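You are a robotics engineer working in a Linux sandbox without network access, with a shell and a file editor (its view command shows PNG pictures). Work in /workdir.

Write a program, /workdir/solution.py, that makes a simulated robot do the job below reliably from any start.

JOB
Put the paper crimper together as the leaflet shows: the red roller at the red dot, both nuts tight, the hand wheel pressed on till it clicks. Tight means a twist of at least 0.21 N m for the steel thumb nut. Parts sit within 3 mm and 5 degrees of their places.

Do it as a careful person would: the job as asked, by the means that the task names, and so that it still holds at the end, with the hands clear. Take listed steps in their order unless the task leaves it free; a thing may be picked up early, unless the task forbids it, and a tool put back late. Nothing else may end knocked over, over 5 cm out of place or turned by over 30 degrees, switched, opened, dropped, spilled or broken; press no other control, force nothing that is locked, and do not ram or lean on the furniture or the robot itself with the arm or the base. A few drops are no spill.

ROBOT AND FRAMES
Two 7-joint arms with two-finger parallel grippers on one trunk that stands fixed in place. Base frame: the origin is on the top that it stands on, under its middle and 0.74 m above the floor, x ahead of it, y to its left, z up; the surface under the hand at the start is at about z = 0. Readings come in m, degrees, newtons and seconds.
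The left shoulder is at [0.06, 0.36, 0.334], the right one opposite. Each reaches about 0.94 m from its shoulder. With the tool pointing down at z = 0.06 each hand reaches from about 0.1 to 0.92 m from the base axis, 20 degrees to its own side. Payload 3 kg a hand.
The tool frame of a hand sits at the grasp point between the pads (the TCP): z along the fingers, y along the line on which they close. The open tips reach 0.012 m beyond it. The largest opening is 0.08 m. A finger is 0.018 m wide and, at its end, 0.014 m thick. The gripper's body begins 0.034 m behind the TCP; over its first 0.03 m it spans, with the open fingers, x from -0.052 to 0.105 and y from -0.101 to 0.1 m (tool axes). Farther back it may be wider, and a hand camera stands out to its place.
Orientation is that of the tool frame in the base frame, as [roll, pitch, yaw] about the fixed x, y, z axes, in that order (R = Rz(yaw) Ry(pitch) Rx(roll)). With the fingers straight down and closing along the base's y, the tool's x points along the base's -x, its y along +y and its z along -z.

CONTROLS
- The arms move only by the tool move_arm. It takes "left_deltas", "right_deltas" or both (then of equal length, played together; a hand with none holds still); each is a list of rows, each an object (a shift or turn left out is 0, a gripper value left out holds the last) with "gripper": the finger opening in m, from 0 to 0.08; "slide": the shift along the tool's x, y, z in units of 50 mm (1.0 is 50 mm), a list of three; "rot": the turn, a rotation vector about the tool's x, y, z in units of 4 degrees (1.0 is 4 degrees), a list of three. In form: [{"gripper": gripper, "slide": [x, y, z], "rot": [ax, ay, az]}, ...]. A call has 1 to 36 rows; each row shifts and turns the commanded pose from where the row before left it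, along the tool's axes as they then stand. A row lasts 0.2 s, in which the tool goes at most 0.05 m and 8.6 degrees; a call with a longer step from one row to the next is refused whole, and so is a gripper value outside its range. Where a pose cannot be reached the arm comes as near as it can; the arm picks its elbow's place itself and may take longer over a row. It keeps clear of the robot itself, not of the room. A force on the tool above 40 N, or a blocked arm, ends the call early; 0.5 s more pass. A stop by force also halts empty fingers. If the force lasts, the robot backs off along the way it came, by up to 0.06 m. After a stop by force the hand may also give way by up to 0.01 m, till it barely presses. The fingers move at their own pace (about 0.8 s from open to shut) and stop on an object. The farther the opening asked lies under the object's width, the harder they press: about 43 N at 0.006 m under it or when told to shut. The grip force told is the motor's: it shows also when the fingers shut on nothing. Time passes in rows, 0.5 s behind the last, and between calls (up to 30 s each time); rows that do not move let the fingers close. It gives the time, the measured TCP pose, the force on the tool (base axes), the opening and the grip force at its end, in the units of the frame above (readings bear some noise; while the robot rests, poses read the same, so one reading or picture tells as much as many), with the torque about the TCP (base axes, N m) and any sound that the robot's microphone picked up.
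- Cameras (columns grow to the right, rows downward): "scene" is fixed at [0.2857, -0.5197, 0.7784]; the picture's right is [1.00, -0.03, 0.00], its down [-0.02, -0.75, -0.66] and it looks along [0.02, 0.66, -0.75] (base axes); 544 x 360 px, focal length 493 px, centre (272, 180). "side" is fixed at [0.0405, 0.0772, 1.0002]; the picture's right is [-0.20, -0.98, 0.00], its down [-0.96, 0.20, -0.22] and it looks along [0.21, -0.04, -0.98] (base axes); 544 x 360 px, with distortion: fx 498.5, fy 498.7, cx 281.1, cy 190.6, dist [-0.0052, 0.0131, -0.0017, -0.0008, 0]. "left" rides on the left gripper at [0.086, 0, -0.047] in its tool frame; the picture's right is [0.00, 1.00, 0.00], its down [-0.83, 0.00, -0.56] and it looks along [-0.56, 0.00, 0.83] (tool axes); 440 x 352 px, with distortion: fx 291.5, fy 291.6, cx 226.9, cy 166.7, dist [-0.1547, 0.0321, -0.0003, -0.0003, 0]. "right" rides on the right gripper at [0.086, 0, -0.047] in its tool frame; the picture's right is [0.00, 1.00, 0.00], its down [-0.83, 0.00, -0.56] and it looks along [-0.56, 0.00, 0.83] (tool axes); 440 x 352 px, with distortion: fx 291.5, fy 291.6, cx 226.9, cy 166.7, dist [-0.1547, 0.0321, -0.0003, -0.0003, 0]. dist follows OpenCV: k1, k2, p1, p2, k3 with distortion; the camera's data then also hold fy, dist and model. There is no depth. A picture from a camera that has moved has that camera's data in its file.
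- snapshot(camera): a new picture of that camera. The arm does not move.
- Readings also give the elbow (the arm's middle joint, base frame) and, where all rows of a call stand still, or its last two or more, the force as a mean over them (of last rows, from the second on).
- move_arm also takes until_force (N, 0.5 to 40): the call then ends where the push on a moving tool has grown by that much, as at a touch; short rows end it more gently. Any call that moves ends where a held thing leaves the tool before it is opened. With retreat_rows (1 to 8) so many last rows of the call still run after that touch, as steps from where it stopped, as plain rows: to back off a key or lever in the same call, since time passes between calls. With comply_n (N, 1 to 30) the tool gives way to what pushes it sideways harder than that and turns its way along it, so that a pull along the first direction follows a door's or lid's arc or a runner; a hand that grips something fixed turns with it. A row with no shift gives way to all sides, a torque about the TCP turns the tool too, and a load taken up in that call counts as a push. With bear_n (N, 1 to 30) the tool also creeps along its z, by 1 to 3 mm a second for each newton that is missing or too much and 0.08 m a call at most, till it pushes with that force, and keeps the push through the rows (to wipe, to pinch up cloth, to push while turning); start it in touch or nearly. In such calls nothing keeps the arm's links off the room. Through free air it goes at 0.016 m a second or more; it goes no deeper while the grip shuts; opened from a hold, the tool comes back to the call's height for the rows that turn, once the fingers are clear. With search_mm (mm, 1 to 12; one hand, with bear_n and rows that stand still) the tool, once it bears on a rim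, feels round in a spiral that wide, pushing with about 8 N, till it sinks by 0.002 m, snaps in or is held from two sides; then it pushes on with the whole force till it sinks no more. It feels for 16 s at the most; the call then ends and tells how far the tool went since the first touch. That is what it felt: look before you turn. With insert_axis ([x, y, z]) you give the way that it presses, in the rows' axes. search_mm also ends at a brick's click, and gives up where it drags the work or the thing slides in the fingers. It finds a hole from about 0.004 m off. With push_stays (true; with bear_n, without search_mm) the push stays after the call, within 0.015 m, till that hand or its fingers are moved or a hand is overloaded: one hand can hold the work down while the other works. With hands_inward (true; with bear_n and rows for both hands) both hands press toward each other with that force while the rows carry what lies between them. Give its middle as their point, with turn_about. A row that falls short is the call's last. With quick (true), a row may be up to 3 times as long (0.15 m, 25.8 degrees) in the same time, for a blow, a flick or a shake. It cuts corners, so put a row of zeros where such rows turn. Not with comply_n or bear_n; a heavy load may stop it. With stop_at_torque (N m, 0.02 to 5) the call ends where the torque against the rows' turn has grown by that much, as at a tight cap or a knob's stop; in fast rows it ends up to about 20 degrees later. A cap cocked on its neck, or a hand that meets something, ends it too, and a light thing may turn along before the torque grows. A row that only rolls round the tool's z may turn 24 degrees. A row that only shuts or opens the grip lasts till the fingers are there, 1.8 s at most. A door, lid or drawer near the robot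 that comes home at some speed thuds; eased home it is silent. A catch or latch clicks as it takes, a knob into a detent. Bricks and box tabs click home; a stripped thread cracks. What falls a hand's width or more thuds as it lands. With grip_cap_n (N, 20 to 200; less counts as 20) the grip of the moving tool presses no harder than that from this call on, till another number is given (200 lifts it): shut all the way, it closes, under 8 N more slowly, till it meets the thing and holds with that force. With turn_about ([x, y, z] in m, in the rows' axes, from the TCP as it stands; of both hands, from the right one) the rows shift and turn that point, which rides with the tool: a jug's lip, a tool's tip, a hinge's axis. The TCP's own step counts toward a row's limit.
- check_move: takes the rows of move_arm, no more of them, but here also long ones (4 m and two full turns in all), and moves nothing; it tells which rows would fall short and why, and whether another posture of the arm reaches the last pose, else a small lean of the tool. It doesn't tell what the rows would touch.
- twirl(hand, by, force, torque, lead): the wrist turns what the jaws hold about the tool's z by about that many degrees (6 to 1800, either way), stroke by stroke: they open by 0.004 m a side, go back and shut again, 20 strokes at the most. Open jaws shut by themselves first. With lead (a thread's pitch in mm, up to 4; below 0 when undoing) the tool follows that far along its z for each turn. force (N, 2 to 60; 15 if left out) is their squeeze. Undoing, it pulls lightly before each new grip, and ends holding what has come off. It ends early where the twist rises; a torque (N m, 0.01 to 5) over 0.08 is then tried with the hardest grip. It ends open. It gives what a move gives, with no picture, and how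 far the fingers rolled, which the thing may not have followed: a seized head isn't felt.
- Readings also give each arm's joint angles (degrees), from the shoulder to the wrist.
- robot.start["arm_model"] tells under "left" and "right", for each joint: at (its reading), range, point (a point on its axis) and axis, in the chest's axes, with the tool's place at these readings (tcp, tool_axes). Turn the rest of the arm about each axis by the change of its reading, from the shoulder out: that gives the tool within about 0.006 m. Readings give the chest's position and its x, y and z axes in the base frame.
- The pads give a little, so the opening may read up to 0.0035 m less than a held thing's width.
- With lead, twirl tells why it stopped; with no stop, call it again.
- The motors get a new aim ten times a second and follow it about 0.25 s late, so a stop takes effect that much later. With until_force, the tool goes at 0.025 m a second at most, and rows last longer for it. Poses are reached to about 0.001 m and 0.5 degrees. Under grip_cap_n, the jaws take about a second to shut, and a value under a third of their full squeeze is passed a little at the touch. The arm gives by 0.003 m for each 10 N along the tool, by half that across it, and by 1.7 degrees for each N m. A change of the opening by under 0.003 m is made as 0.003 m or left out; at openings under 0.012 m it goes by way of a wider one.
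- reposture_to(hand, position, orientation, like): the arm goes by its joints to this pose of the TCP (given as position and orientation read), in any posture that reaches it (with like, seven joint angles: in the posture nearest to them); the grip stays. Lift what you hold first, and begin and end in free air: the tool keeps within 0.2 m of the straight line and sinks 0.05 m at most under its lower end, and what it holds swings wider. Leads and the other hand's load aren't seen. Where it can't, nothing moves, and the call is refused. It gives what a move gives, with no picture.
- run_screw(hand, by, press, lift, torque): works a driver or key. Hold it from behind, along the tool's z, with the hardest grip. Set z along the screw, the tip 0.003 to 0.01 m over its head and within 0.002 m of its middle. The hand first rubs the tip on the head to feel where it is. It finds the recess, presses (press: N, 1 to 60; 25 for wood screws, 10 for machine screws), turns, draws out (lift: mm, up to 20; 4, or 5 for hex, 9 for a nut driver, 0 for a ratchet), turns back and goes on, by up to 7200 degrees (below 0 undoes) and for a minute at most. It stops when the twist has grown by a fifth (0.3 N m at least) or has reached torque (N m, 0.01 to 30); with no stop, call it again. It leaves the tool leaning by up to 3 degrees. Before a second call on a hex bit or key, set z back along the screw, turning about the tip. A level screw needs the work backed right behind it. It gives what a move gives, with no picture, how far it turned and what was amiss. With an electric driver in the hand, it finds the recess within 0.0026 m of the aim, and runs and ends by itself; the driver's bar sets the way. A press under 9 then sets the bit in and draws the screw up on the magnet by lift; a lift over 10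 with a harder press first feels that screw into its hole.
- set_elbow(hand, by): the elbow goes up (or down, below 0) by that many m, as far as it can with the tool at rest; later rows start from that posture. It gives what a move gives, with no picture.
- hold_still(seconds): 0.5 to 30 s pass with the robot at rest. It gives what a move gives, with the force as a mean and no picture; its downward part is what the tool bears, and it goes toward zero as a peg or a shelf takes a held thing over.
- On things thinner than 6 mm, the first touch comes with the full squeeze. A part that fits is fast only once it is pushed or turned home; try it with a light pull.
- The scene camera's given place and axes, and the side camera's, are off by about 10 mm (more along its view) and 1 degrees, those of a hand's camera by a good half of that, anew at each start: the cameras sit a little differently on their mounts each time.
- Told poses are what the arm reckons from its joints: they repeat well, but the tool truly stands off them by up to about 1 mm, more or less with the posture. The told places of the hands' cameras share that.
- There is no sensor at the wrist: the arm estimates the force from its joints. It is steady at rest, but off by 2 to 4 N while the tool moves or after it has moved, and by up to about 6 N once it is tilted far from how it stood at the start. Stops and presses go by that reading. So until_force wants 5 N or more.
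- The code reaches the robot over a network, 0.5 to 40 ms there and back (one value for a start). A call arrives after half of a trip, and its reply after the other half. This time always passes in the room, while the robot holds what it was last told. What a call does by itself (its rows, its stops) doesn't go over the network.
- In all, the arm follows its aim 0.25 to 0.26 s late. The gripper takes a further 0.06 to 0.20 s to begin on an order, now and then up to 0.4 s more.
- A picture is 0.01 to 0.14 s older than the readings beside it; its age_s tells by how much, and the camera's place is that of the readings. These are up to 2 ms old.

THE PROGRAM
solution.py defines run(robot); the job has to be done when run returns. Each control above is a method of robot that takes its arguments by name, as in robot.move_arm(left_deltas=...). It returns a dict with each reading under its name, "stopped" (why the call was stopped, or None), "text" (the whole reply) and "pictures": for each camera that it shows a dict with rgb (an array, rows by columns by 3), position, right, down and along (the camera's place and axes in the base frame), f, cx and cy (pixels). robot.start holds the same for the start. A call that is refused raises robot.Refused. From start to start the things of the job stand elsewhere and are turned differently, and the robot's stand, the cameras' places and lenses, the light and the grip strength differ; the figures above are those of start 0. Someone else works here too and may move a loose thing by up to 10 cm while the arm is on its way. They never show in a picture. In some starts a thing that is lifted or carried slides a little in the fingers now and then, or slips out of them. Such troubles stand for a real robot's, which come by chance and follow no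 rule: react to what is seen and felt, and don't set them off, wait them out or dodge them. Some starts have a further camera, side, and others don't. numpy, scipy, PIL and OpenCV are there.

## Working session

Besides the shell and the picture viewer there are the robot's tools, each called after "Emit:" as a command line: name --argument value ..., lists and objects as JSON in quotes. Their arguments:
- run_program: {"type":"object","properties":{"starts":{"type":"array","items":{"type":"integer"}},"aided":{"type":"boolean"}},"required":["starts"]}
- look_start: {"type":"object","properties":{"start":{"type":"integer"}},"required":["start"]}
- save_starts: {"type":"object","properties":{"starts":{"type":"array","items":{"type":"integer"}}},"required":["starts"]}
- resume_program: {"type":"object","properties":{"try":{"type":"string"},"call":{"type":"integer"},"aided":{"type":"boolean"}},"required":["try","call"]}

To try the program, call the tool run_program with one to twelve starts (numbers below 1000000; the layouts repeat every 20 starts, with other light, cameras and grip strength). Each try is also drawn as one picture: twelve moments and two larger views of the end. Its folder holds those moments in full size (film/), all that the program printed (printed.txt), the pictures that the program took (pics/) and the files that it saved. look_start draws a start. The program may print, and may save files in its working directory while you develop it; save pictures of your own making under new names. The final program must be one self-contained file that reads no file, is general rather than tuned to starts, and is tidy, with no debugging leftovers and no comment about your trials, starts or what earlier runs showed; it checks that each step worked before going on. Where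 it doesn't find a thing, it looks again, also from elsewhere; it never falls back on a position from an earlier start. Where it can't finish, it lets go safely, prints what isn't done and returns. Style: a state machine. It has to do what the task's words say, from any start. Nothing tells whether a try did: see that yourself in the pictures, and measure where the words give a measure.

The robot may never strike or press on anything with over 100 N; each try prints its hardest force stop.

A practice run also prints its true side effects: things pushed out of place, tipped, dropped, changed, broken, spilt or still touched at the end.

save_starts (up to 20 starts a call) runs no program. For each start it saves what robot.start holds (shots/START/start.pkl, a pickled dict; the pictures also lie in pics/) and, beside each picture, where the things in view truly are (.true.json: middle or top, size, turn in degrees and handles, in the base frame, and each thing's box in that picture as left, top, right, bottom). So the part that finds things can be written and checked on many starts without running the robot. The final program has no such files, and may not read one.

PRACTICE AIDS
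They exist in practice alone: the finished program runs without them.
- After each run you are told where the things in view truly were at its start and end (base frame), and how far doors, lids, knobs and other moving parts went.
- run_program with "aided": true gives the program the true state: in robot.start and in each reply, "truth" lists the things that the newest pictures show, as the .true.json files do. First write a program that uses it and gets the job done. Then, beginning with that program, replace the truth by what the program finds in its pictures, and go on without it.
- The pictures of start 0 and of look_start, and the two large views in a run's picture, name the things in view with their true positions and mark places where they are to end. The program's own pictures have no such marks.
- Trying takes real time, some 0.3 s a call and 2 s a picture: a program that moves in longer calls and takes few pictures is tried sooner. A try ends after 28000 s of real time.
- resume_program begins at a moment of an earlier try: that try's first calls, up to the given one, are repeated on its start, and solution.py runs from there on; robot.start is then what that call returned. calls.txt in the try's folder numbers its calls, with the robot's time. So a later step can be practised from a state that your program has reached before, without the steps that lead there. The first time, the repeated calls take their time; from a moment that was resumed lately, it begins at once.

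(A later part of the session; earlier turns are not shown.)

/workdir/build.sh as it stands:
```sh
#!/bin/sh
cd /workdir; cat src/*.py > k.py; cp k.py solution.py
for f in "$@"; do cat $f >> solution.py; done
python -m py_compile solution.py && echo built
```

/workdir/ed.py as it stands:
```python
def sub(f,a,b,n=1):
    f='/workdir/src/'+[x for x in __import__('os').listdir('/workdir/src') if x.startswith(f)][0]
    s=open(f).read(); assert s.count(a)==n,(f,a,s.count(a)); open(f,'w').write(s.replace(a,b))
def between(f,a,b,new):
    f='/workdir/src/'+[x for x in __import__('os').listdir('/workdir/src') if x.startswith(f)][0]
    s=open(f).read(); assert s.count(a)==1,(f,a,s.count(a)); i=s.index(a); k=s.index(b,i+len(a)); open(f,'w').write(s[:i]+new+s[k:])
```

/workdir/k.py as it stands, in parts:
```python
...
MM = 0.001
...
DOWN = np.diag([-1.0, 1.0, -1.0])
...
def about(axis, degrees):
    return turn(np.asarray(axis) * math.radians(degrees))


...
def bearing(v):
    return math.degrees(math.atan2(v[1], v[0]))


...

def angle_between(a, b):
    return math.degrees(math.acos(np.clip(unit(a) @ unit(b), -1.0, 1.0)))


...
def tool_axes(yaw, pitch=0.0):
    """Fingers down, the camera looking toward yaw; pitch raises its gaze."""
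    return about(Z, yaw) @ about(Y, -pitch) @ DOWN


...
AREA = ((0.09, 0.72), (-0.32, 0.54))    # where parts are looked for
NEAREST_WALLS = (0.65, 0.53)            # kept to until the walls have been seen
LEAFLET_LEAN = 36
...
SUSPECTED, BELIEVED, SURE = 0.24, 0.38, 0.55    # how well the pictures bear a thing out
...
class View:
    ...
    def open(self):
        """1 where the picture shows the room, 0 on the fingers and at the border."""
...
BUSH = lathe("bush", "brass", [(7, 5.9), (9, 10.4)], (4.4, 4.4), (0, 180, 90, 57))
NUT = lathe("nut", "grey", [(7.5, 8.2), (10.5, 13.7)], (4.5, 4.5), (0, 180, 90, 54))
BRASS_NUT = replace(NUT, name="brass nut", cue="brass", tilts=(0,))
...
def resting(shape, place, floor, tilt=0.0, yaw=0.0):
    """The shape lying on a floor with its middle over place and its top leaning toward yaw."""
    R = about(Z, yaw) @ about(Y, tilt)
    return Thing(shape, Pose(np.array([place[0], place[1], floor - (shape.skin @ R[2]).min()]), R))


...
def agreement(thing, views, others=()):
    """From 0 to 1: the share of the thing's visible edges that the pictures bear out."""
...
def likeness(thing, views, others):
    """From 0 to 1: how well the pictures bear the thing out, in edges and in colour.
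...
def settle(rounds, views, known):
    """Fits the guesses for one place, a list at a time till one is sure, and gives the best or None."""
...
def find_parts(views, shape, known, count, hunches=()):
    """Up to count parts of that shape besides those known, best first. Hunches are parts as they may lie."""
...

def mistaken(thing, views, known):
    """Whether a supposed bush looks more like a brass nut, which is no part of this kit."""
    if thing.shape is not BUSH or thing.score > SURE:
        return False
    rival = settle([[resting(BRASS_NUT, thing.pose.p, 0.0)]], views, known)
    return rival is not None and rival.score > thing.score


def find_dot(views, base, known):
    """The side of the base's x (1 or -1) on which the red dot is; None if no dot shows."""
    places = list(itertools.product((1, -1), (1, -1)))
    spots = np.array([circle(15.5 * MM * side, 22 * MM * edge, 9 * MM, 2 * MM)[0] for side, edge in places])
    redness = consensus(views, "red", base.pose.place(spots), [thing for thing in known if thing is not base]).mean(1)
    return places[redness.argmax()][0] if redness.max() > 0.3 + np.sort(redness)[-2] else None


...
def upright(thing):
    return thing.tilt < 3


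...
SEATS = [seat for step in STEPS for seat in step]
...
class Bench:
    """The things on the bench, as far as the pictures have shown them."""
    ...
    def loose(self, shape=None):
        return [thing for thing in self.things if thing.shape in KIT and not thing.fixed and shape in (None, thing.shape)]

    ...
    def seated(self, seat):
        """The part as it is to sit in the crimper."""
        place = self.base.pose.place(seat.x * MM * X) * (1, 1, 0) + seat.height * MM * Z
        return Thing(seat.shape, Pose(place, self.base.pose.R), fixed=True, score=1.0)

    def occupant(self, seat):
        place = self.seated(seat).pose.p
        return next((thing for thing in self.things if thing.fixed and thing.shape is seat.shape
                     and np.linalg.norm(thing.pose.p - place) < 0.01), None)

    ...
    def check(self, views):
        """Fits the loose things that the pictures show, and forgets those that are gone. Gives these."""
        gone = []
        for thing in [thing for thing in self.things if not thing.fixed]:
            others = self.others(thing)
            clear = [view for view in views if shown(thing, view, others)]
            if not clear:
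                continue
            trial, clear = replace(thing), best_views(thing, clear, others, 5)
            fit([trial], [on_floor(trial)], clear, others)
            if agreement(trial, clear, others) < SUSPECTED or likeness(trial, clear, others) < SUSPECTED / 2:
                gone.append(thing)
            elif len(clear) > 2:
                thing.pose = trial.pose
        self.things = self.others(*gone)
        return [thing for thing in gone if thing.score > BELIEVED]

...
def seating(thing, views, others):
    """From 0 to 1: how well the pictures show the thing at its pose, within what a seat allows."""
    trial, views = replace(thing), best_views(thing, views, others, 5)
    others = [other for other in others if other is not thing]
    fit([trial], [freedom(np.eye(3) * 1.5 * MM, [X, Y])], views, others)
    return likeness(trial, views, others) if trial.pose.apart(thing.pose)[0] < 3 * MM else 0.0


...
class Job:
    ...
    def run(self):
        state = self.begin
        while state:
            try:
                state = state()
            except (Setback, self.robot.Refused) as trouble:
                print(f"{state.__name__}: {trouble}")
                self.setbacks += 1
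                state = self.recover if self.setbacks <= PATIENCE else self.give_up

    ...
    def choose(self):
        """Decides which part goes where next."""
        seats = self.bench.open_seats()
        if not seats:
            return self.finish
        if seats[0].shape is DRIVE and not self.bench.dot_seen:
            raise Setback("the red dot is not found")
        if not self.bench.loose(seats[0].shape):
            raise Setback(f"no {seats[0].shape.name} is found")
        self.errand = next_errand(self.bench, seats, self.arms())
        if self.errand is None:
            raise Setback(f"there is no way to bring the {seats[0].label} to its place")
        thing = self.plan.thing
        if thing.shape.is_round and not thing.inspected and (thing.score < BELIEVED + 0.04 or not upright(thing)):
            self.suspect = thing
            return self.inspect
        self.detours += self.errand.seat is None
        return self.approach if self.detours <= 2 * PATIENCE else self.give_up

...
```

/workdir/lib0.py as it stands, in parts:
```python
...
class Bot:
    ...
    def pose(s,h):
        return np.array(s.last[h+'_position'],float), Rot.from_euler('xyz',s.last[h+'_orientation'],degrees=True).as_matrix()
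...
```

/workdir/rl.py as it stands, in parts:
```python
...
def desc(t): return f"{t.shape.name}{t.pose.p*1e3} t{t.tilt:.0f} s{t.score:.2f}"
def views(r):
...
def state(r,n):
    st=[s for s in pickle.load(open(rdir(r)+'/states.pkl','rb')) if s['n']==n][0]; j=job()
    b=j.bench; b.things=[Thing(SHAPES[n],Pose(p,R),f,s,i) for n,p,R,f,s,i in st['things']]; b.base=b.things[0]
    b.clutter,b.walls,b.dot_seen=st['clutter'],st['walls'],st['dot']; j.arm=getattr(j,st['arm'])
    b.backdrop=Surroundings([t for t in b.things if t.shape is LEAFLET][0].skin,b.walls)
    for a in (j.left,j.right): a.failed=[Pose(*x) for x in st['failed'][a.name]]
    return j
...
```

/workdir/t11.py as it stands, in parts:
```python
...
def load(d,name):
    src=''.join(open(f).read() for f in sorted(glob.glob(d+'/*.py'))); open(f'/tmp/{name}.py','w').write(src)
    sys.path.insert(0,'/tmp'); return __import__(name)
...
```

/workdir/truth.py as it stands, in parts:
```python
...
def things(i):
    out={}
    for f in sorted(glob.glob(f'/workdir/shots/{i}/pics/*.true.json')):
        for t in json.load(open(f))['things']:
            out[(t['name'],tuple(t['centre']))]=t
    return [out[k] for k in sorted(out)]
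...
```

```bash
cd /workdir && python - <<'E'
from ed import *
sub('70','''            if agreement(trial, clear, others) < SUSPECTED or likeness(trial, clear, others) < SUSPECTED / 2:
''','''            score = likeness(trial, clear, others)
            if score < SUSPECTED / 2 or score < SUSPECTED and agreement(trial, clear, others) < SUSPECTED:
''')
sub('80','''        if thing.shape.is_round and not thing.inspected and (thing.score < BELIEVED + 0.04 or not upright(thing)):
''','''        doubtful = thing.score < (SURE if thing.shape.is_small else BELIEVED + 0.04) or not upright(thing)
        if thing.shape.is_round and doubtful and not thing.inspected:
''')
E
./build.sh; cat > t28.py <<'E'
from rl import *
import sys
for r in sys.argv[1:]:
    A=views(r); out=[]
    for v in A:
        if v.tag=='verify':
            base=v.things[0]; b=Bench(); b.base=base; b.things=v.things
            t=v.things[-1]
            if t.shape is BUSH:
                s=min((b.seated(s) for s in SEATS if s.shape is BUSH),key=lambda s:np.linalg.norm(s.pose.p-t.pose.p))
                o=v.things[:-1]
                out.append('%.2f'%seating(s,[v],o))
                for seat in SEATS:
                    if seat.shape is BUSH and not b.occupant(seat) and abs(seat.height*MM-s.pose.p[2])<.01 and abs(b.seated(seat).pose.p-s.pose.p).max()>.01: out.append('(e%.2f)'%seating(b.seated(seat),[v],v.things))
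    V=[v for v in A if v.tag=='begin']; K=[v for v in A if v.tag!='begin'][0].things
    print(r,*out,[desc(x) for x in find_parts(V,BUSH,K,2)],[desc(x) for x in find_parts(V,NUT,K,2)],flush=True)
E
export OMP_NUM_THREADS=1 OPENBLAS_NUM_THREADS=1; (timeout 560 python t28.py 031_start11 031_start12 031_start15 031_start9 > /tmp/o1 &); timeout 560 python t28.py 029_start13 029_start18 029_start6 029_start8; sleep 20; cat /tmp/o1
```

```text
built
029_start13 0.75 (e0.02) 0.70 0.70 (e0.04) 0.70 [] ['nut[ 554.5 -287.4   13.7] t90 s0.32', 'nut[ 448.1 -290.6   12. ] t54 s0.32']
031_start11 0.72 (e0.01) 0.73 0.66 (e0.04) 0.64 [] ['nut[ 571.5 -319.5   11.8] t61 s0.42', 'nut[ 380.3 -282.3   12. ] t54 s0.33']
031_start12 0.72 (e0.02) 0.72 0.65 (e0.04) 0.70 [] ['nut[ 379.4 -284.3   13.7] t90 s0.31', 'nut[  84.  -270.2   27. ] t0 s0.28']Traceback (most recent call last):
  File "/workdir/t28.py", line 16, in <module>
    print(r,*out,[desc(x) for x in find_parts(V,BUSH,K,2)],[desc(x) for x in find_parts(V,NUT,K,2)],flush=True)
                                   ~~~~~~~~~~^^^^^^^^^^^^
  File "/workdir/k.py", line 798, in find_parts
    for rounds in itertools.chain(expected, places):
                  ~~~~~~~~~~~~~~~^^^^^^^^^^^^^^^^^^
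  File "/workdir/k.py", line 697, in guess_rounds
    material = consensus(views, cue, levels(np.array(floors) + 1.6 * shape.half), alike).max(0)
               ~~~~~~~~~^^^^^^^^^^^^^^^^^^^^^^^^^^^^^^^^^^^^^^^^^^^^^^^^^^^^^^^^^^^^^^^^
  File "/workdir/k.py", line 617, in consensus
    votes = sample(np.dstack([shown * view.cue(cue), shown]), view.project(layers))
                                      ~~~~~~~~^^^^^
  File "/workdir/k.py", line 262, in cue
    r, g, b = cv2.split(self.image + np.float32(0.03))
                        ^^^^^^^^^^
    val = self.func(instance)
  File "/workdir/k.py", line 247, in image
    return cv2.GaussianBlur(self.rgb, (0, 0), 0.6) / self.mount.grey.astype(np.float32)
                                                     ^^^^^^^^^^^^^^^^^^^^^^
AttributeError: 'NoneType' object has no attribute 'astype'
```

```bash
cd /workdir && cat truth.py | head -30; python - <<'E'
import json,glob,numpy as np
ours={'brass bush','steel thumb nut','hand wheel','spacer sleeve','drive roller','idle roller','bearing plate'}
for i in range(20):
    T={}
    for f in glob.glob(f'shots/{i}/pics/*.true.json'):
        j=json.load(open(f)); j=j if isinstance(j,list) else j.get('things',j)
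        for x in j:
            c=x.get('centre') or x.get('middle') or x.get('top')
            T[(x['name'],tuple(np.round(c,3)))]=np.array(c)
    b=[c for (n,_),c in T.items() if 'base' in n][0]
    o=np.array([c-b for (n,_),c in T.items() if n in ours]); r=[(n[:9],round(np.hypot(*(c-b)[:2]),2),round((c-b)[1],2)) for (n,_),c in T.items() if n not in ours and 'base' not in n and 'block' not in n and 'leaflet' not in n]
    print(i,'ours maxd %.2f miny %.2f'%(np.hypot(o[:,0],o[:,1]).max(),o[:,1].min()),[(a,float(b_),float(c_)) for a,b_,c_ in sorted(r,key=lambda x:x[1])[:3]])
E
```

```text
import json,glob,pickle
def things(i):
    out={}
    for f in sorted(glob.glob(f'/workdir/shots/{i}/pics/*.true.json')):
        for t in json.load(open(f))['things']:
            out[(t['name'],tuple(t['centre']))]=t
    return [out[k] for k in sorted(out)]
if __name__=='__main__':
  for i in range(20):
    d=pickle.load(open(f'shots/{i}/start.pkl','rb'))
    print('---',i,list(d['pictures']),d['left_position'],d['right_position'],d['chest position'])
    for t in things(i):
        print('  ',t['name'],t['centre'],t['size'] if i==0 or t['tilt'] else '',t['yaw'],t['tilt'] or '',{k:v for k,v in t.items() if k not in('name','centre','size','yaw','tilt','box','foot_top_z')} or '')Traceback (most recent call last):
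  File "<stdin>", line 10, in <module>
IndexError: list index out of range
```

```bash
cd /workdir && python - <<'E'
from truth import *
import numpy as np
ours={'brass bush','steel thumb nut','hand wheel','spacer sleeve','drive roller','idle roller','bearing plate'}
print({t['name'] for i in range(20) for t in things(i)})
for i in range(20):
    T=[(t['name'],np.array(t['centre'])/1e3 if np.abs(t['centre']).max()>5 else np.array(t['centre'])) for t in things(i)]
    b=[c for n,c in T if n=='paper crimper' or 'base' in n or n=='crimper']
    if not b: print(i,'no base'); continue
    b=b[0]
    o=np.array([c-b for n,c in T if n in ours]); r=[(n[:9],round(np.hypot(*(c-b)[:2]),2),round((c-b)[1],2)) for n,c in T if n not in ours and np.abs(c-b).max()>.001 and 'block' not in n and 'leaflet' not in n]
    print(i,'ours maxd %.2f miny %.2f'%(np.hypot(o[:,0],o[:,1]).max(),o[:,1].min()),[(a,float(b_),float(c_)) for a,b_,c_ in sorted(r,key=lambda x:x[1])[:3]])
E
```

```text
{'brass thumb nut', 'paper crimper leaflet', 'bearing plate', 'spacer sleeve', 'brass bush', 'idle roller', 'drive roller', 'parts block', 'heart tile', 'hand wheel', 'letter s tile', 'steel thumb nut'}
0 no base
1 no base
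2 no base
3 no base
4 no base
5 no base
6 no base
7 no base
8 no base
9 no base
10 no base
11 no base
12 no base
13 no base
14 no base
15 no base
16 no base
17 no base
18 no base
19 no base
```

```bash
cd /workdir && python - <<'E'
from truth import *
import numpy as np,pickle
cal=pickle.load(open('cal.pkl','rb'))
ours={'brass bush','steel thumb nut','hand wheel','spacer sleeve','drive roller','idle roller','bearing plate'}
for i in range(20):
    T=[(t['name'],np.array(t['centre'])/1e3 if np.abs(t['centre']).max()>5 else np.array(t['centre'])) for t in things(i)]
    if (i,'right') not in cal: print(i,'-'); continue
    b=[p for n,p,R in cal[i,'right'][1] if n=='base'][0]
    o=np.array([c-b for n,c in T if n in ours]); r=[(n[:9],round(np.hypot(*(c-b)[:2]),2),round((c-b)[1],2)) for n,c in T if n not in ours and np.abs(c-b).max()>.001 and 'block' not in n and 'leaflet' not in n]
    print(i,np.round(b,2),'ours maxd %.2f miny %.2f'%(np.hypot(o[:,0],o[:,1]).max(),o[:,1].min()),[(a,float(b_),float(c_)) for a,b_,c_ in sorted(r,key=lambda x:x[1])[:3]])
E
```

```text
0 [0.31 0.08 0.01] ours maxd 0.27 miny -0.26 [('brass thu', 0.42, -0.41)]
1 [0.41 0.13 0.01] ours maxd 0.29 miny -0.25 [('brass thu', 0.42, -0.41)]
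2 [0.41 0.07 0.01] ours maxd 0.31 miny -0.27 [('brass thu', 0.42, -0.4)]
3 -
4 [0.41 0.07 0.01] ours maxd 0.30 miny -0.24 []
5 -
6 [0.36 0.07 0.01] ours maxd 0.31 miny -0.28 []
7 [0.41 0.08 0.01] ours maxd 0.34 miny -0.26 [('brass thu', 0.42, -0.41)]
8 -
9 [0.41 0.17 0.01] ours maxd 0.29 miny -0.27 [('brass thu', 0.42, -0.4)]
10 -
11 [0.41 0.08 0.01] ours maxd 0.37 miny -0.24 [('brass thu', 0.42, -0.41)]
12 [0.41 0.07 0.01] ours maxd 0.29 miny -0.28 [('brass thu', 0.42, -0.4)]
13 [0.41 0.12 0.01] ours maxd 0.29 miny -0.28 [('brass thu', 0.42, -0.4)]
14 -
15 [0.41 0.12 0.01] ours maxd 0.24 miny -0.21 []
16 [0.36 0.13 0.01] ours maxd 0.29 miny -0.28 []
17 [0.41 0.08 0.01] ours maxd 0.31 miny -0.31 [('brass thu', 0.42, -0.41)]
18 -
19 -
```

```bash
cd /workdir && cat src/40_kin.py src/45_arm.py src/50_room.py src/60_travel.py
```

```text
# ---------------------------------------------------------------- the arms

# Balls that cover an arm, as (along the link, along its joint's axis, 0, radius):
# three behind the tool, seven back from the wrist, three at the elbow, eight from the shoulder.
LINKS = MM * np.array([(-160, 0, 0, 50), (-200, 0, 0, 50), (-250, 0, 0, 50),
                       (0, 0, 0, 55), (0, -75, 0, 58), (-60, -85, 0, 42), (-120, -75, 0, 45), (-180, -35, 0, 55),
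                       (-250, 0, 0, 62), (-320, 0, 0, 62), (0, -55, 0, 62), (0, 0, 0, 62), (0, 55, 0, 62),
                       (100, 0, 0, 64), (170, 0, 0, 64), (240, 0, 0, 64), (0, -65, 0, 68), (0, 65, 0, 68),
                       (-100, 0, 0, 75), (-200, 0, 0, 70), (-300, 0, 0, 85)])


class Chain:
    """The joints of one arm: where its links are, and which angles reach a pose."""

    def __init__(self, model, chest):
        self.rest = np.array(model["at"], float)
        self.low, self.high = np.array(model["range"], float).T
        self.middle = (self.low + self.high) / 2
        self.points = chest.place(model["point"])
        self.axes = unit(np.array(model["axis"], float) @ chest.R.T)
        self.tool = Pose(chest.place(model["tcp"]),
                         Rotation.from_matrix(chest.R @ np.array(model["tool_axes"]).T).as_matrix())
        self.lines = np.dstack([np.c_[self.points, np.ones(7)], np.c_[self.axes, np.zeros(7)]])
        self.twists = np.zeros((7, 4, 4))
        self.twists[:, :3] = np.dstack([np.cross(np.eye(3), self.axes[:, None]), np.cross(self.points, self.axes)])

    def forward(self, q):
        """The tool's pose, with a point on each joint's axis and that axis."""
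        angles = np.radians(q - self.rest)[:, None, None]
        turns = np.eye(4) + np.sin(angles) * self.twists + (1 - np.cos(angles)) * (self.twists @ self.twists)
        frames = np.array(list(itertools.accumulate(turns, np.matmul)))[:, :3]
        lines = frames @ self.lines
        return Pose(frames[-1, :, 3], frames[-1, :, :3]) @ self.tool, lines[..., 0], lines[..., 1]

    def reach(self, q, goal, free=slice(None), rounds=25):
        """The least change of the free joints that brings the tool to goal, or None."""
        q = np.array(q, float)
        for _ in range(rounds):
            tool, points, axes = self.forward(q)
            error = np.concatenate([goal.p - tool.p, rotvec_of(goal.R @ tool.R.T)])
            if np.abs(error).max() < 3e-4:
                return q
            (a, b, c), (x, y, z) = axes.T, (tool.p - points).T
            J = np.array([b * z - c * y, c * x - a * z, a * y - b * x, a, b, c])[:, free]
            step = np.degrees(J.T @ np.linalg.solve(J @ J.T + 1e-4 * np.eye(6), error))
            q[free] += step * min(1.0, 25.0 / np.abs(step).max())
        return None

    def room_to_limits(self, q):
        return min((q - self.low).min(), (self.high - q).min())

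    def posture(self, goal, swivel):
        """The elbow-up posture for goal with the third joint at swivel, or None."""
        shoulder = self.points[0]
        azimuth = bearing(goal.p - 0.2 * goal.axis - shoulder) * np.sign(self.axes[0, 2])
        q = np.array([azimuth - swivel, 0.0, swivel, 130.0, 0.0, 50.0, 0.0])
        tool, _, axes = self.forward(q)
        q[6] = math.degrees(rotvec_of(swing(goal.axis, tool.axis) @ goal.R @ tool.R.T) @ axes[6])
        q = self.reach(q, goal, [0, 1, 3, 4, 5, 6], 12)
        if q is not None:
            q[6] = self.middle[6] + wrap(q[6] - self.middle[6])
        return q

    def balls(self, q):
        """The tool's pose, and balls (x, y, z, radius) that cover the arm."""
        tool, points, axes = self.forward(q)
        shoulder, elbow, wrist = points[[0, 3, 5]]
        upper, along = axes[2] * np.sign(axes[2] @ (elbow - shoulder)), axes[4] * np.sign(axes[4] @ (wrist - elbow))
        balls = LINKS.copy()
        balls[:, :3] = (np.repeat([tool.p, wrist, elbow, shoulder], (3, 7, 3, 8), 0)
                        + LINKS[:, :1] * np.repeat([tool.axis, along, along, upper, Z], (3, 7, 3, 5, 3), 0)
                        + LINKS[:, 1:2] * np.repeat([axes[5], axes[3], axes[1]], (10, 3, 8), 0))
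        return tool, balls


class Setback(Exception):
    """A step did not go as planned."""


class Arm:
    """One arm with its hand and its camera."""

    def __init__(self, robot, name):
        start = robot.start
        self.robot, self.name = robot, name
        self.chain = Chain(start["arm_model"][name],
                           Pose(np.array(start["chest position"]), np.array(start["chest axes"]).T))
        self.mount = Mount()
        self.twin = None
        place, yaw, swivel = PARKING[name]
        self.parked = self.chain.posture(Pose(np.array(place), tool_axes(yaw)), swivel)
        self.parked_balls = self.chain.balls(self.parked)[1]
        self.home = self.chain.posture(Pose(np.array([0.36, place[1] / 3, 0.36]), DOWN), swivel)
        self.failed = []
        self.heard = ""
        self.take(start)

    def shuns(self, tool):
        """Whether the arm has failed at about this pose before."""
        return any(distance < 15 * MM and angle < 14 for distance, angle in map(tool.apart, self.failed))

    def take(self, reply, asked=None):
        """Notes the readings. The next rows start at the measured place, in the orientation last asked for."""
        self.tool = Pose(np.array(reply[f"{self.name}_position"]),
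                         Rotation.from_euler("xyz", reply[f"{self.name}_orientation"], degrees=True).as_matrix())
        self.q = np.array(reply[f"{self.name}_joint angles"])
        self.opening = reply[f"{self.name}_gripper_width"]
        self.moment = np.array(reply[f"{self.name}_moment"])
        self.stopped = reply.get("stopped")
        self.heard += str(reply.get("heard") or "")
        self.aim = Pose(self.tool.p, asked.R) if asked and asked.apart(self.tool)[1] < 1.0 else self.tool

    def rows(self, goal, stride, sweep=8.0):
        """The rows of a straight way to the goal."""
        distance, angle = self.aim.apart(goal)
        count = max(1, math.ceil(distance / stride), math.ceil(angle / sweep))
        way = [self.aim.toward(goal, i / count) for i in range(count + 1)]
        steps = [here.inverse() @ there for here, there in itertools.pairwise(way)]
        return [{"slide": (step.p / 0.05).tolist(), "rot": (np.degrees(rotvec_of(step.R)) / 4).tolist()}
                for step in steps]

    def play(self, rows, asked=None, **options):
        self.take(self.robot.move_arm(**{f"{self.name}_deltas": rows}, **options), asked)

    def feel(self, goal, stride, sweep=8.0, **options):
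        """Goes toward the goal till something stops the hand; tells whether something did."""
        rows = self.rows(goal, stride, sweep)
        for first in range(0, len(rows), 34):
            self.play(rows[first:first + 34] + [{}] * (first + 34 >= len(rows)), goal, **options)
            if self.stopped:
                return True
        return False

    def move(self, goal, stride=0.045, **options):
        """Goes to the goal, which must be free."""
        if self.feel(goal, stride, **options) or self.tool.apart(goal)[0] > 6 * MM:
            raise Setback(f"the {self.name} hand did not arrive ({self.stopped or 'it fell short'})")

    def grip(self, opening):
        self.play([{"gripper": float(np.clip(opening, 0.0, 0.08))}], self.aim, grip_cap_n=200)

    def twirl(self, turns, pitch, torque, opening):
        """Screws on what is between the jaws, then opens them and rolls the wrist back to where it was.

        Gives the turns made, and whether something stopped them.
        """
        wrist = self.q[6]
        reply = self.robot.twirl(hand=self.name, by=360 * turns, lead=pitch / MM, torque=torque)
        self.take(reply)
        self.grip(opening)
        roll = (wrist - self.q[6]) * np.sign(self.chain.axes[6] @ self.chain.tool.axis)
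        count = 1 + int(abs(roll) / 15)
        self.play([{"rot": [0.0, 0.0, roll / count / 4]}] * count)
        return abs(reply.get("fingers rolled", 0.0)) / 360, bool(reply.get("stopped"))

    def swing_to(self, goal, q):
        """Goes to the goal by the joints, in the posture nearest to q."""
        orientation = Rotation.from_matrix(goal.R).as_euler("xyz", degrees=True)
        self.take(self.robot.reposture_to(hand=self.name, position=goal.p.tolist(),
                                          orientation=orientation.tolist(), like=q.tolist()))
        if self.stopped:
            raise Setback(f"the {self.name} arm was stopped on its way ({self.stopped})")

    def look(self):
        picture = self.robot.snapshot(camera=self.name)["pictures"][self.name]
        return View(picture, self.mount, self.tool, self.opening)

    def can_reach(self, goal):
        """Asks the controller whether the hand would get to the goal in a straight line."""
        reply = self.robot.check_move(**{f"{self.name}_deltas": self.rows(goal, 0.03)})
        return not any("fall short" in key for key in reply)


# ---------------------------------------------------------------- keeping clear

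HAND = MM * np.array([((-24, -103, -65), (24, 103, -34)), ((-33, -103, -110), (33, 103, -65)),
                      ((-25, -106, -145), (25, 100, -100)), ((-45, -45, -210), (45, 45, -100)),
                      ((-53, -17, -80), (-24, 17, -38)), ((20, -6, -100), (80, 6, -60)),
                      ((66, -14, -78), (108, 14, -40))], float)
HAND_CORNERS = np.vstack([box_corners(box) for box in HAND])
TIP_CORNERS = box_corners(finger_boxes(0.0)[0])
STAND = np.array([(0, 0, 0.03, 0.075), (0, 0, 0.09, 0.085)] + [(0, 0, z, 0.03) for z in np.arange(0.18, 1.0, 0.04)])
OUTER_LINKS = 13
FAR = 20 * MM           # gaps are told up to this
VOXEL = 1.25 * MM


def box_gap(boxes, columns, radii=0.0):
    """The least distance between some boxes and some balls, whose middles are given as columns."""
    beyond = np.maximum(np.maximum(boxes[:, 0, :, None] - columns, columns - boxes[:, 1, :, None]), 0)
    return (np.sqrt((beyond * beyond).sum(1)) - radii).min(initial=1.0)


@cache
def hand_field():
    """The distances to the hand on a grid around it, with the grid's first corner."""
    low, high = HAND_CORNERS.min(0) - FAR - VOXEL, HAND_CORNERS.max(0) + FAR + 2 * VOXEL
    ticks = np.ix_(*(np.arange(a, b, VOXEL, np.float32) for a, b in zip(low, high)))
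    squares = (sum(np.float32(tick - tick.clip(a, b)) ** 2 for tick, a, b in zip(ticks, *box)) for box in HAND)
    return np.sqrt(reduce(np.minimum, squares)), low


def ball_gap(balls, others):
    return (cdist(balls[:, :3], others[:, :3]) - balls[:, 3:] - others[:, 3]).min()


def hand_to_balls(tool, balls):
    return box_gap(HAND, tool.local(balls[:, :3]).T, balls[:, 3])


def shortfall(room, least, ample):
    """A cost that is 0 with ample room, 3 with the least that will do, and endless below."""
    return math.inf if room < least else 3 * max(0.0, (ample - room) / (ample - least)) ** 2


def raised(tool, load, level):
    """The pose straight above tool at which hand and load are all above that level."""
    lowest = tool.place(np.vstack([HAND_CORNERS, TIP_CORNERS, load]))[:, 2].min()
    return tool.shifted(max(0.0, level - lowest) * Z)


class Surroundings:
    """All that an arm must keep clear of: the table, the walls, things and the rest of the robot.

    The backdrop is the part of it that never changes.
    """

    def __init__(self, points, walls, backdrop=None):
        self.points, self.walls = points, walls
        self.backdrop = backdrop or self
        self.patches, self.hints = {}, {}

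    @cached_property
    def tree(self):
        return cKDTree(self.points, balanced_tree=False, compact_nodes=False)

    def bounds_gap(self, points, radii=0.0):
        return min((points[:, 2] - radii).min(), ((self.walls - points[:, :2]).min(1) - radii).min())

    def patch(self, place, reach, thinning=1):
        """As columns, the points within reach of a place, and some more."""
        key = (reach, thinning, *(round(value / 0.02) for value in place.tolist()))
        if key not in self.patches:
            points = self.points[::thinning]
            near = cdist([0.02 * np.array(key[2:])], points)[0] < reach + FAR + 0.018
            self.patches[key] = np.ascontiguousarray(points[near].T)
        return self.patches[key]

    def finger_gap(self, tool, opening):
        columns = self.patch(tool.p - 0.02 * tool.axis, round(opening / 2 + 0.04, 2))
        columns = tool.R.T @ columns - (tool.p @ tool.R)[:, None]
        return min(FAR, box_gap(finger_boxes(round(opening, 4)), columns.compress(abs(columns[0]) < 0.011 + FAR, 1)))

    def hand_gap(self, tool, thinning=1):
        distances, corner = hand_field()
        cells = tool.R.T / VOXEL @ self.patch(tool.p - 0.1 * tool.axis, 0.13, thinning)
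        cells -= ((tool.p @ tool.R + corner) / VOXEL - 0.5)[:, None]
        gap = distances.take(np.ravel_multi_index(cells.astype(int), distances.shape, "clip")).min(initial=FAR)
        return gap if thinning > 1 else min(gap, self.bounds_gap(tool.place(HAND_CORNERS)))

    def load_gap(self, points):
        """The room around a thing that is carried."""
        return self.tree.query(points[::3], distance_upper_bound=0.05)[0].min(initial=1.0)

    def arm_gap(self, arm, q):
        """The room around an arm's links, and between that arm and the rest of the robot."""
        tool, balls = arm.chain.balls(q)
        links, own = balls[:OUTER_LINKS], balls[OUTER_LINKS:]
        twin = arm.twin.parked_balls
        to_robot = min(ball_gap(links, STAND), ball_gap(links, twin), hand_to_balls(tool, twin))
        return min((self.tree.query(links[:, :3], distance_upper_bound=0.1)[0] - links[:, 3]).min(),
                   self.bounds_gap(links[:, :3], links[:, 3]), (to_robot - ROBOT_GAP) / 2,
                   ball_gap(links[:5], own), hand_to_balls(tool, own), hand_to_balls(tool, STAND) - 4 * MM)

    def posture(self, arm, tool, swivel, least=4 * MM):
        """The cost of a pose for an arm that has to rise from there, and its joint angles."""
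        q = arm.chain.posture(tool, swivel)
        if q is None or q[3] < STRETCHED or arm.chain.room_to_limits(q) < 3:
            return math.inf, None
        rise = np.clip(TRAVEL_LEVEL + 2 * DRIVE.half - tool.p[2], 0.0, TRAVEL_LEVEL)
        above = arm.chain.reach(q, tool.shifted(rise * Z), rounds=8)
        if above is None:
            return math.inf, None
        strain = abs(swivel) / 150 + max(0, 60 - q[3]) / 40 + max(0, abs(q[6] - arm.chain.middle[6]) - 100) / 80
        return (strain + shortfall(min(self.arm_gap(arm, q), self.arm_gap(arm, above)), least, 30 * MM)
                + shortfall(arm.chain.room_to_limits(q), 3, 25)), q

    def hint(self, arm, tool):
        """A hopeful guess of that cost and the best swivel, the same for all poses near this one."""
        key = (arm.name, *(round(value) for value in (tool.p / 0.025).tolist() + (tool.axis * 7).tolist()))
        hints = self.backdrop.hints
        if key not in hints:
            sample = Pose(0.025 * np.array(key[1:4]), swing(-Z, np.array(key[4:], float)) @ DOWN)
            hints[key] = (math.inf, 0)
            for swivel in SWIVELS:
                if abs(swivel) / 150 < hints[key][0]:
                    hints[key] = min(hints[key], (self.backdrop.posture(arm, sample, swivel, -8 * MM)[0], swivel))
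        return hints[key]


# ---------------------------------------------------------------- travelling

def room_at(arm, q, load, around):
    """The least room around the arm, its hand and its load in a posture."""
    tool = arm.chain.forward(q)[0]
    return min(around.hand_gap(tool), around.finger_gap(tool, arm.opening), around.load_gap(tool.place(load)),
               2 * around.arm_gap(arm, q) + 8 * MM)


def swing_is_clear(arm, postures, load, around, room):
    """Whether straight joint motions through these postures have that room, or as much as at their ends."""
    for start, end in itertools.pairwise(postures):
        gaps = [room_at(arm, q, load, around) for q in np.linspace(start, end, 3 + round(np.abs(end - start).max() / 8))]
        if min(gaps) < min(room, gaps[0] - 2 * MM, gaps[-1] - 2 * MM):
            return False
    return True


def travel(arm, goal, q, around, load=NO_POINTS):
    """Rises, and swings over the bench to above the goal, whose joint angles are q."""
    heights = TRAVEL_LEVEL + np.array([0.0, 0.04, 0.09, 0.15, 0.22])
    for room, by_way_of_home, level in itertools.product((12 * MM, 5 * MM), (False, True), heights):
        start, end = raised(arm.aim, load, level), raised(goal, load, level)
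        postures = [arm.chain.reach(arm.q, start), *[arm.home] * by_way_of_home, arm.chain.reach(q, end)]
        if any(posture is None for posture in postures) or not swing_is_clear(arm, postures, load, around, room):
            continue
        if start.p[2] > arm.aim.p[2] + 2 * MM:
            arm.move(start)
        try:
            if by_way_of_home:
                arm.swing_to(arm.chain.forward(arm.home)[0], arm.home)
            arm.swing_to(end, postures[-1])
            return
        except arm.robot.Refused:
            continue
    arm.failed.append(goal)
    raise Setback(f"the {arm.name} arm finds no clear way")


def descend(arm, stance, height):
    """Comes straight down to that height over a stance, if the controller can follow all the way."""
    if not arm.can_reach(stance.tool):
        arm.failed.append(stance.tool)
        raise Setback(f"the {arm.name} arm cannot get down there")
    if arm.tool.p[2] > stance.tool.p[2] + height:
        arm.move(stance.tool.shifted(height * Z), 0.03)
```

```bash
cd /workdir && cat src/55_plan.py
```

```text
# ---------------------------------------------------------------- choosing a grasp

# Where a round part may be held: the height and the radius of a band in mm, and a cost.
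BANDS = {BUSH: [(3.5, 10.4, 0), (1, 10.4, 1)], NUT: [(3.5, 13.7, 0), (1, 13.7, 1)], WHEEL: [(7.5, 25.5, 0), (4, 25.5, 1)],
         SLEEVE: [(33, 8.8, 0), (23, 8.8, 0.5)],
         DRIVE: [(44, 4, 0), (19, 15, 1), (7, 15, 1.3)], IDLER: [(46, 4, 0), (26, 15, 1), (14, 15, 1.3)]}
# Where between the pads it may lie: how far toward the tips and how far across them in mm, and a cost.
SPOTS = [(depth, aside, depth / 15 + abs(aside) / 4 + (depth > 9) * 0.5)
         for depth in (3, 6, 8.5, 10.5) for aside in (0, -3.5, 3.5)]
SLIGHT = 0.15           # a gain in cost that is not worth a search


@dataclass
class Hold:
    """A way to hold a thing: its pose in the tool frame, and those of its poses on the bench that look alike.

    The shutting fingers draw it to their middle by sway, and may then stand off its width by play.
    """

    pose: Pose
    width: float
    starts: "Goals"
    cost: float
    sway: float = 0.0
    play: float = 3 * MM


class Goals:
    """Poses that a thing may have, each given with a cost."""

    def __init__(self, pairs):
        self.poses = [pose for pose, _ in pairs]
        self.costs = np.array([cost for _, cost in pairs])
        self.heights = np.array([pose.p[2] for pose in self.poses])
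        self.ups = np.array([pose.R[2] for pose in self.poses]).reshape(-1, 3)

    def candidates(self, hold, around, sway=0.0):
        """Those of the poses at which the hand stays off the table, cheapest first; a leaning hand costs."""
        grasp = hold.pose.shifted(sway * Y).inverse()
        room = self.heights + np.minimum((self.ups @ grasp.place(TIP_CORNERS).T).min(1) - 1.2 * MM,
                                         (self.ups @ grasp.place(HAND_CORNERS).T).min(1) - 2.5 * MM)
        costs = self.costs + np.degrees(np.arccos(np.clip(-self.ups @ grasp.axis, -1, 1))) / 45
        return [Candidate(self.poses[i], grasp, hold.width + 2 * abs(sway), around, costs[i])
                for i in np.argsort(costs.round(3), kind="stable") if room[i] > 0]


@dataclass
class Candidate:
    """A thing's pose and the hand's pose in its frame. The room around them is worked out when asked for."""

    thing: Pose
    grasp: Pose
    width: float
    around: Surroundings
    cost: float

    @cached_property
    def tool(self):
        return self.thing @ self.grasp

    @cached_property
    def fingers(self):
        """The cost of opening the fingers here, and how far they are best opened."""
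        options = []
        for cost, gap in ((0.0, 7 * MM), (0.4, 4 * MM), (1.2, 2 * MM)):
            opening = min(max(self.width + 2 * gap, 14 * MM), 0.08)
            options.append((cost + shortfall(self.around.finger_gap(self.tool, opening), 1.2 * MM, 5 * MM) / 2, opening))
            if options[-1][0] < 0.4:
                break
        return min(options)

    @cached_property
    def crowding(self):
        """The cost of what is near the hand and its fingers."""
        if self.around.hand_gap(self.tool, thinning=13) < 2.5 * MM:
            return math.inf
        cost = shortfall(self.around.hand_gap(self.tool), 2.5 * MM, 14 * MM)
        return cost + self.fingers[0] if cost < math.inf else cost

    @cached_property
    def open_above(self):
        tools = (self.tool.shifted(rise * Z) for rise in (0.01, 0.03, 0.055, 0.085, 0.12))
        return all(self.around.hand_gap(tool) > 2 * MM and self.around.finger_gap(tool, self.fingers[1]) > MM
                   for tool in tools)


@dataclass
class Stance:
    """An arm with a thing in a certain pose: how far its hand opens there, its joint angles and their cost."""

    thing: Pose
    tool: Pose
    opening: float
    q: np.ndarray
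    cost: float


@dataclass
class Plan:
    """How one arm takes a thing and where it puts it."""

    thing: Thing
    arm: Arm
    hold: Hold
    pick: Stance
    put: Stance
    cost: float


def upright(thing):
    return thing.tilt < 3


def around_the_axis(place, tilt=0.0, step=10, cost=0.0):
    """The poses at a place that lean by tilt, toward all sides, each with that cost."""
    return [(Pose(place, about(Z, yaw) @ about(Y, tilt)), cost) for yaw in range(0, 360, step)]


def plate_holds(thing):
    """The ways to hold the plate across its width, with the fingertips just over its underside."""
    starts = Goals([(Pose(thing.pose.p, thing.pose.R @ about(Z, yaw)), 0.0) for yaw in (0, 180)])
    holds = []
    for along, pitch in itertools.product(range(-65, 66, 13), range(-40, 25, 5)):
        R = tool_axes(0, pitch)
        height = 1.5 * MM - thing.shape.half - (TIP_CORNERS @ R[2]).min()
        holds.append(Hold(Pose(np.array([along * MM, 0, height]), R).inverse(), 2 * thing.shape.boxes[0, 1, 1],
                          starts, abs(along) / 40 + abs(pitch) / 30))
    return holds


def round_holds(thing):
    """The ways to hold a round part square to its axis."""
    shape, pose = thing.shape, thing.pose
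    if abs(pose.axis[2]) > 0.998:
        tilt = round(thing.tilt / 180) * 180
        leans = [(tilt, Goals(around_the_axis(pose.p, tilt)))]
    else:
        ends = [pose.axis, -pose.axis] if shape in (SLEEVE, IDLER) and thing.tilt > 60 else [pose.axis]
        leans = [(side * angle_between(axis, Z), bearing(side * axis)) for axis in ends for side in (1, -1)]
        leans = [(lean, Goals([(Pose(pose.p, about(Z, yaw) @ about(Y, lean)), 0.0)])) for lean, yaw in leans]
    holds = []
    for pitch, (lean, starts) in itertools.product(range(-64, 33, 8 if upright(thing) else 4), leans):
        R = tool_axes(0, pitch).T @ about(Y, lean)
        holds += [Hold(Pose((depth * Z + aside * X - height * R[:, 2]) * MM, R), 2 * radius * MM, starts, extra + cost)
                  for (height, radius, extra), (depth, aside, cost) in itertools.product(BANDS[shape], SPOTS)
                  if radius > 5 or abs(wrap(lean + pitch)) < 20]
    return holds


def square_holds(thing):
    """The ways to hold a thing so that its pose in the hand is known."""
    return round_holds(thing) if thing.shape.is_round else plate_holds(thing)


def straight_holds(thing):
    """The square holds that have the thing's axis on the tool's."""
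    return [hold for hold in square_holds(thing) if hold.pose.axis[2] < -0.999 and abs(hold.pose.p[0]) < MM]


def rough_holds(thing):
    """The ways to get hold of a thing that is hemmed in; it may shift as the fingers shut."""
    shape, holds = thing.shape, []
    start = Pose(thing.pose.p, about(Z, bearing(thing.pose.axis)) @ about(Y, thing.tilt))
    starts = Goals([(start, 0.0)])
    if shape in (DRIVE, IDLER) and abs(thing.tilt - 90) < 10:
        _, _, bottom, top, _ = shape.rounds[1]
        for pitch, side in itertools.product(range(-30, 21, 10), (90, -90)):
            R = tool_axes(bearing(start.axis) + side, pitch).T @ start.R
            holds.append(Hold(Pose(18 * MM * Z - (bottom + top) / 2 * R[:, 2], R), top - bottom, starts, 1.0))
    if shape.is_small and abs(start.axis[2]) < 0.998:
        for pitch, yaw in itertools.product(range(-40, 21, 10), range(0, 360, 10)):
            R = tool_axes(yaw, pitch).T @ start.R
            across = shape.skin @ R[1]
            middle = (across.max() + across.min()) / 2
            holds += [Hold(Pose((depth * Z + aside * X) * MM - middle * Y, R), np.ptp(across), starts, cost, play=9 * MM)
                      for depth, aside, cost in SPOTS]
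    elif not (shape.is_round and upright(thing)):
        holds += [replace(hold, cost=hold.cost + 1, sway=side * min(0.02, 0.035 - hold.width / 2))
                  for hold in square_holds(thing) if hold.cost < 2 for side in (1, -1)]
    return holds


def best_stance(arm, candidates, limit=math.inf):
    """The cheapest of the candidates that the arm reaches and can rise from, if it costs under limit."""
    best = None
    for option in candidates:
        if option.cost >= limit:
            break
        cost = option.cost + option.crowding
        if cost >= limit:
            continue
        guess, swivel = option.around.hint(arm, option.tool)
        if cost + guess >= limit or arm.shuns(option.tool) or not option.open_above:
            continue
        effort, q = option.around.posture(arm, option.tool, swivel)
        if cost + effort < limit:
            best, limit = Stance(option.thing, option.tool, option.fingers[1], q, cost + effort), cost + effort - SLIGHT
    return best


def plan_move(thing, holds, goals, arms, around, limit=DEAR, enough=0.0):
    """The best plan to take a thing and bring it to one of the goals, or None; arms maps each arm to a cost.

    With goals None, only the taking is planned. The search ends with the first plan that is good enough.
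    """
    options = []
    for hold in holds if goals is None or goals.poses else ():
        picks = hold.starts.candidates(hold, around, hold.sway) if hold.cost < limit else []
        puts = goals.candidates(hold, around) if goals and picks else []
        if picks and (puts or not goals):
            options.append((hold.cost + picks[0].cost + (puts[0].cost if goals else 0.0), hold, picks, puts))
    best = None
    for least, hold, picks, puts in sorted(options, key=lambda option: option[0]):
        if least >= limit or best and limit < least + enough:
            break
        if box_gap(HAND, hold.pose.place(thing.shape.skin).T) < 3 * MM:
            continue
        if hold.sway:
            picks = [pick for pick in picks if around.load_gap(thing.skin - hold.sway * pick.tool.R[:, 1]) > 2 * MM]
        for arm, extra in arms.items():
            pick = best_stance(arm, picks, limit - extra - hold.cost - (puts[0].cost if goals else 0.0))
            if pick is None:
                continue
            cost = hold.cost + extra + pick.cost
            put = best_stance(arm, puts, limit - cost)
            if put or not goals:
                best = Plan(thing, arm, hold, pick, put, cost + (put.cost if put else 0.0))
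                limit = best.cost - SLIGHT
    return best
```

```bash
cd /workdir && python - <<'E'
from ed import *
sub('00','''def angle_between(a, b):''','''def roll_pitch_yaw(R):
    yaw = bearing(R[:, 0])
    rest = about(Z, -yaw) @ R
    return [bearing((rest[1, 1], -rest[1, 2])), bearing((rest[0, 0], -rest[2, 0])), yaw]


def angle_between(a, b):''')
sub('45','''        orientation = Rotation.from_matrix(goal.R).as_euler("xyz", degrees=True)
''','')
sub('45','orientation=orientation.tolist(), like','orientation=roll_pitch_yaw(goal.R), like')
between('25','def mistaken','def find_dot','''def mistaken(thing, views, known):
    """Whether an unsure small part is more likely one of another kit: a tile far to the right, or a brass nut."""
    if thing.score > SURE or not thing.shape.is_small:
        return False
    if not upright(thing) and thing.pose.p[1] < known[0].pose.p[1] - KIT_REACH:
        return True
    rival = thing.shape is BUSH and settle([[resting(BRASS_NUT, thing.pose.p, 0.0)]], views, known)
    return bool(rival) and rival.score > thing.score


''')
sub('05','''NEAREST_WALLS''','''KIT_REACH = 0.33                        # how far to the right of the base its own parts are laid out
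NEAREST_WALLS''')
sub('80','''        if not self.bench.loose(seats[0].shape):
''','''        if not self.bench.loose(seats[0].shape):
            self.bench.refuted.clear()
''')
sub('80','''            except (Setback, self.robot.Refused) as trouble:
                print(f"{state.__name__}: {trouble}")''','''            except (Setback, ValueError, self.robot.Refused) as trouble:
                print(f"{state.__name__}: {trouble}")''')
E
grep -n "def mistaken" -B3 -A14 src/25_find.py; cat ed.py; ./build.sh dev.py; python - <<'E'
from k import *
for R in [Rotation.random(random_state=i).as_matrix() for i in range(5)]+[tool_axes(30,90),tool_axes(130,-90),DOWN]:
    print(np.abs(Rotation.from_euler('xyz',roll_pitch_yaw(R),degrees=True).as_matrix()-R).max().round(9),end=' ')
E
```

```text
202-    return sorted(found, key=lambda thing: -thing.score)[:count]
203-
204-
205:def mistaken(thing, views, known):
206-    """Whether an unsure small part is more likely one of another kit: a tile far to the right, or a brass nut."""
207-    if thing.score > SURE or not thing.shape.is_small:
208-        return False
209-    if not upright(thing) and thing.pose.p[1] < known[0].pose.p[1] - KIT_REACH:
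210-        return True
211-    rival = thing.shape is BUSH and settle([[resting(BRASS_NUT, thing.pose.p, 0.0)]], views, known)
212-    return bool(rival) and rival.score > thing.score
213-
214-
215-def find_dot(views, base, known):
216-    """The side of the base's x (1 or -1) on which the red dot is; None if no dot shows."""
217-    places = list(itertools.product((1, -1), (1, -1)))
218-    spots = np.array([circle(15.5 * MM * side, 22 * MM * edge, 9 * MM, 2 * MM)[0] for side, edge in places])
219-    redness = consensus(views, "red", base.pose.place(spots), [thing for thing in known if thing is not base]).mean(1)
def sub(f,a,b,n=1):
    f='/workdir/src/'+[x for x in __import__('os').listdir('/workdir/src') if x.startswith(f)][0]
    s=open(f).read(); assert s.count(a)==n,(f,a,s.count(a)); open(f,'w').write(s.replace(a,b))
def between(f,a,b,new):
    f='/workdir/src/'+[x for x in __import__('os').listdir('/workdir/src') if x.startswith(f)][0]
    s=open(f).read(); assert s.count(a)==1,(f,a,s.count(a)); i=s.index(a); k=s.index(b,i+len(a)); open(f,'w').write(s[:i]+new+s[k:])
built
0.0 0.0 0.0 0.0 0.0 0.0 0.0 0.0 
```

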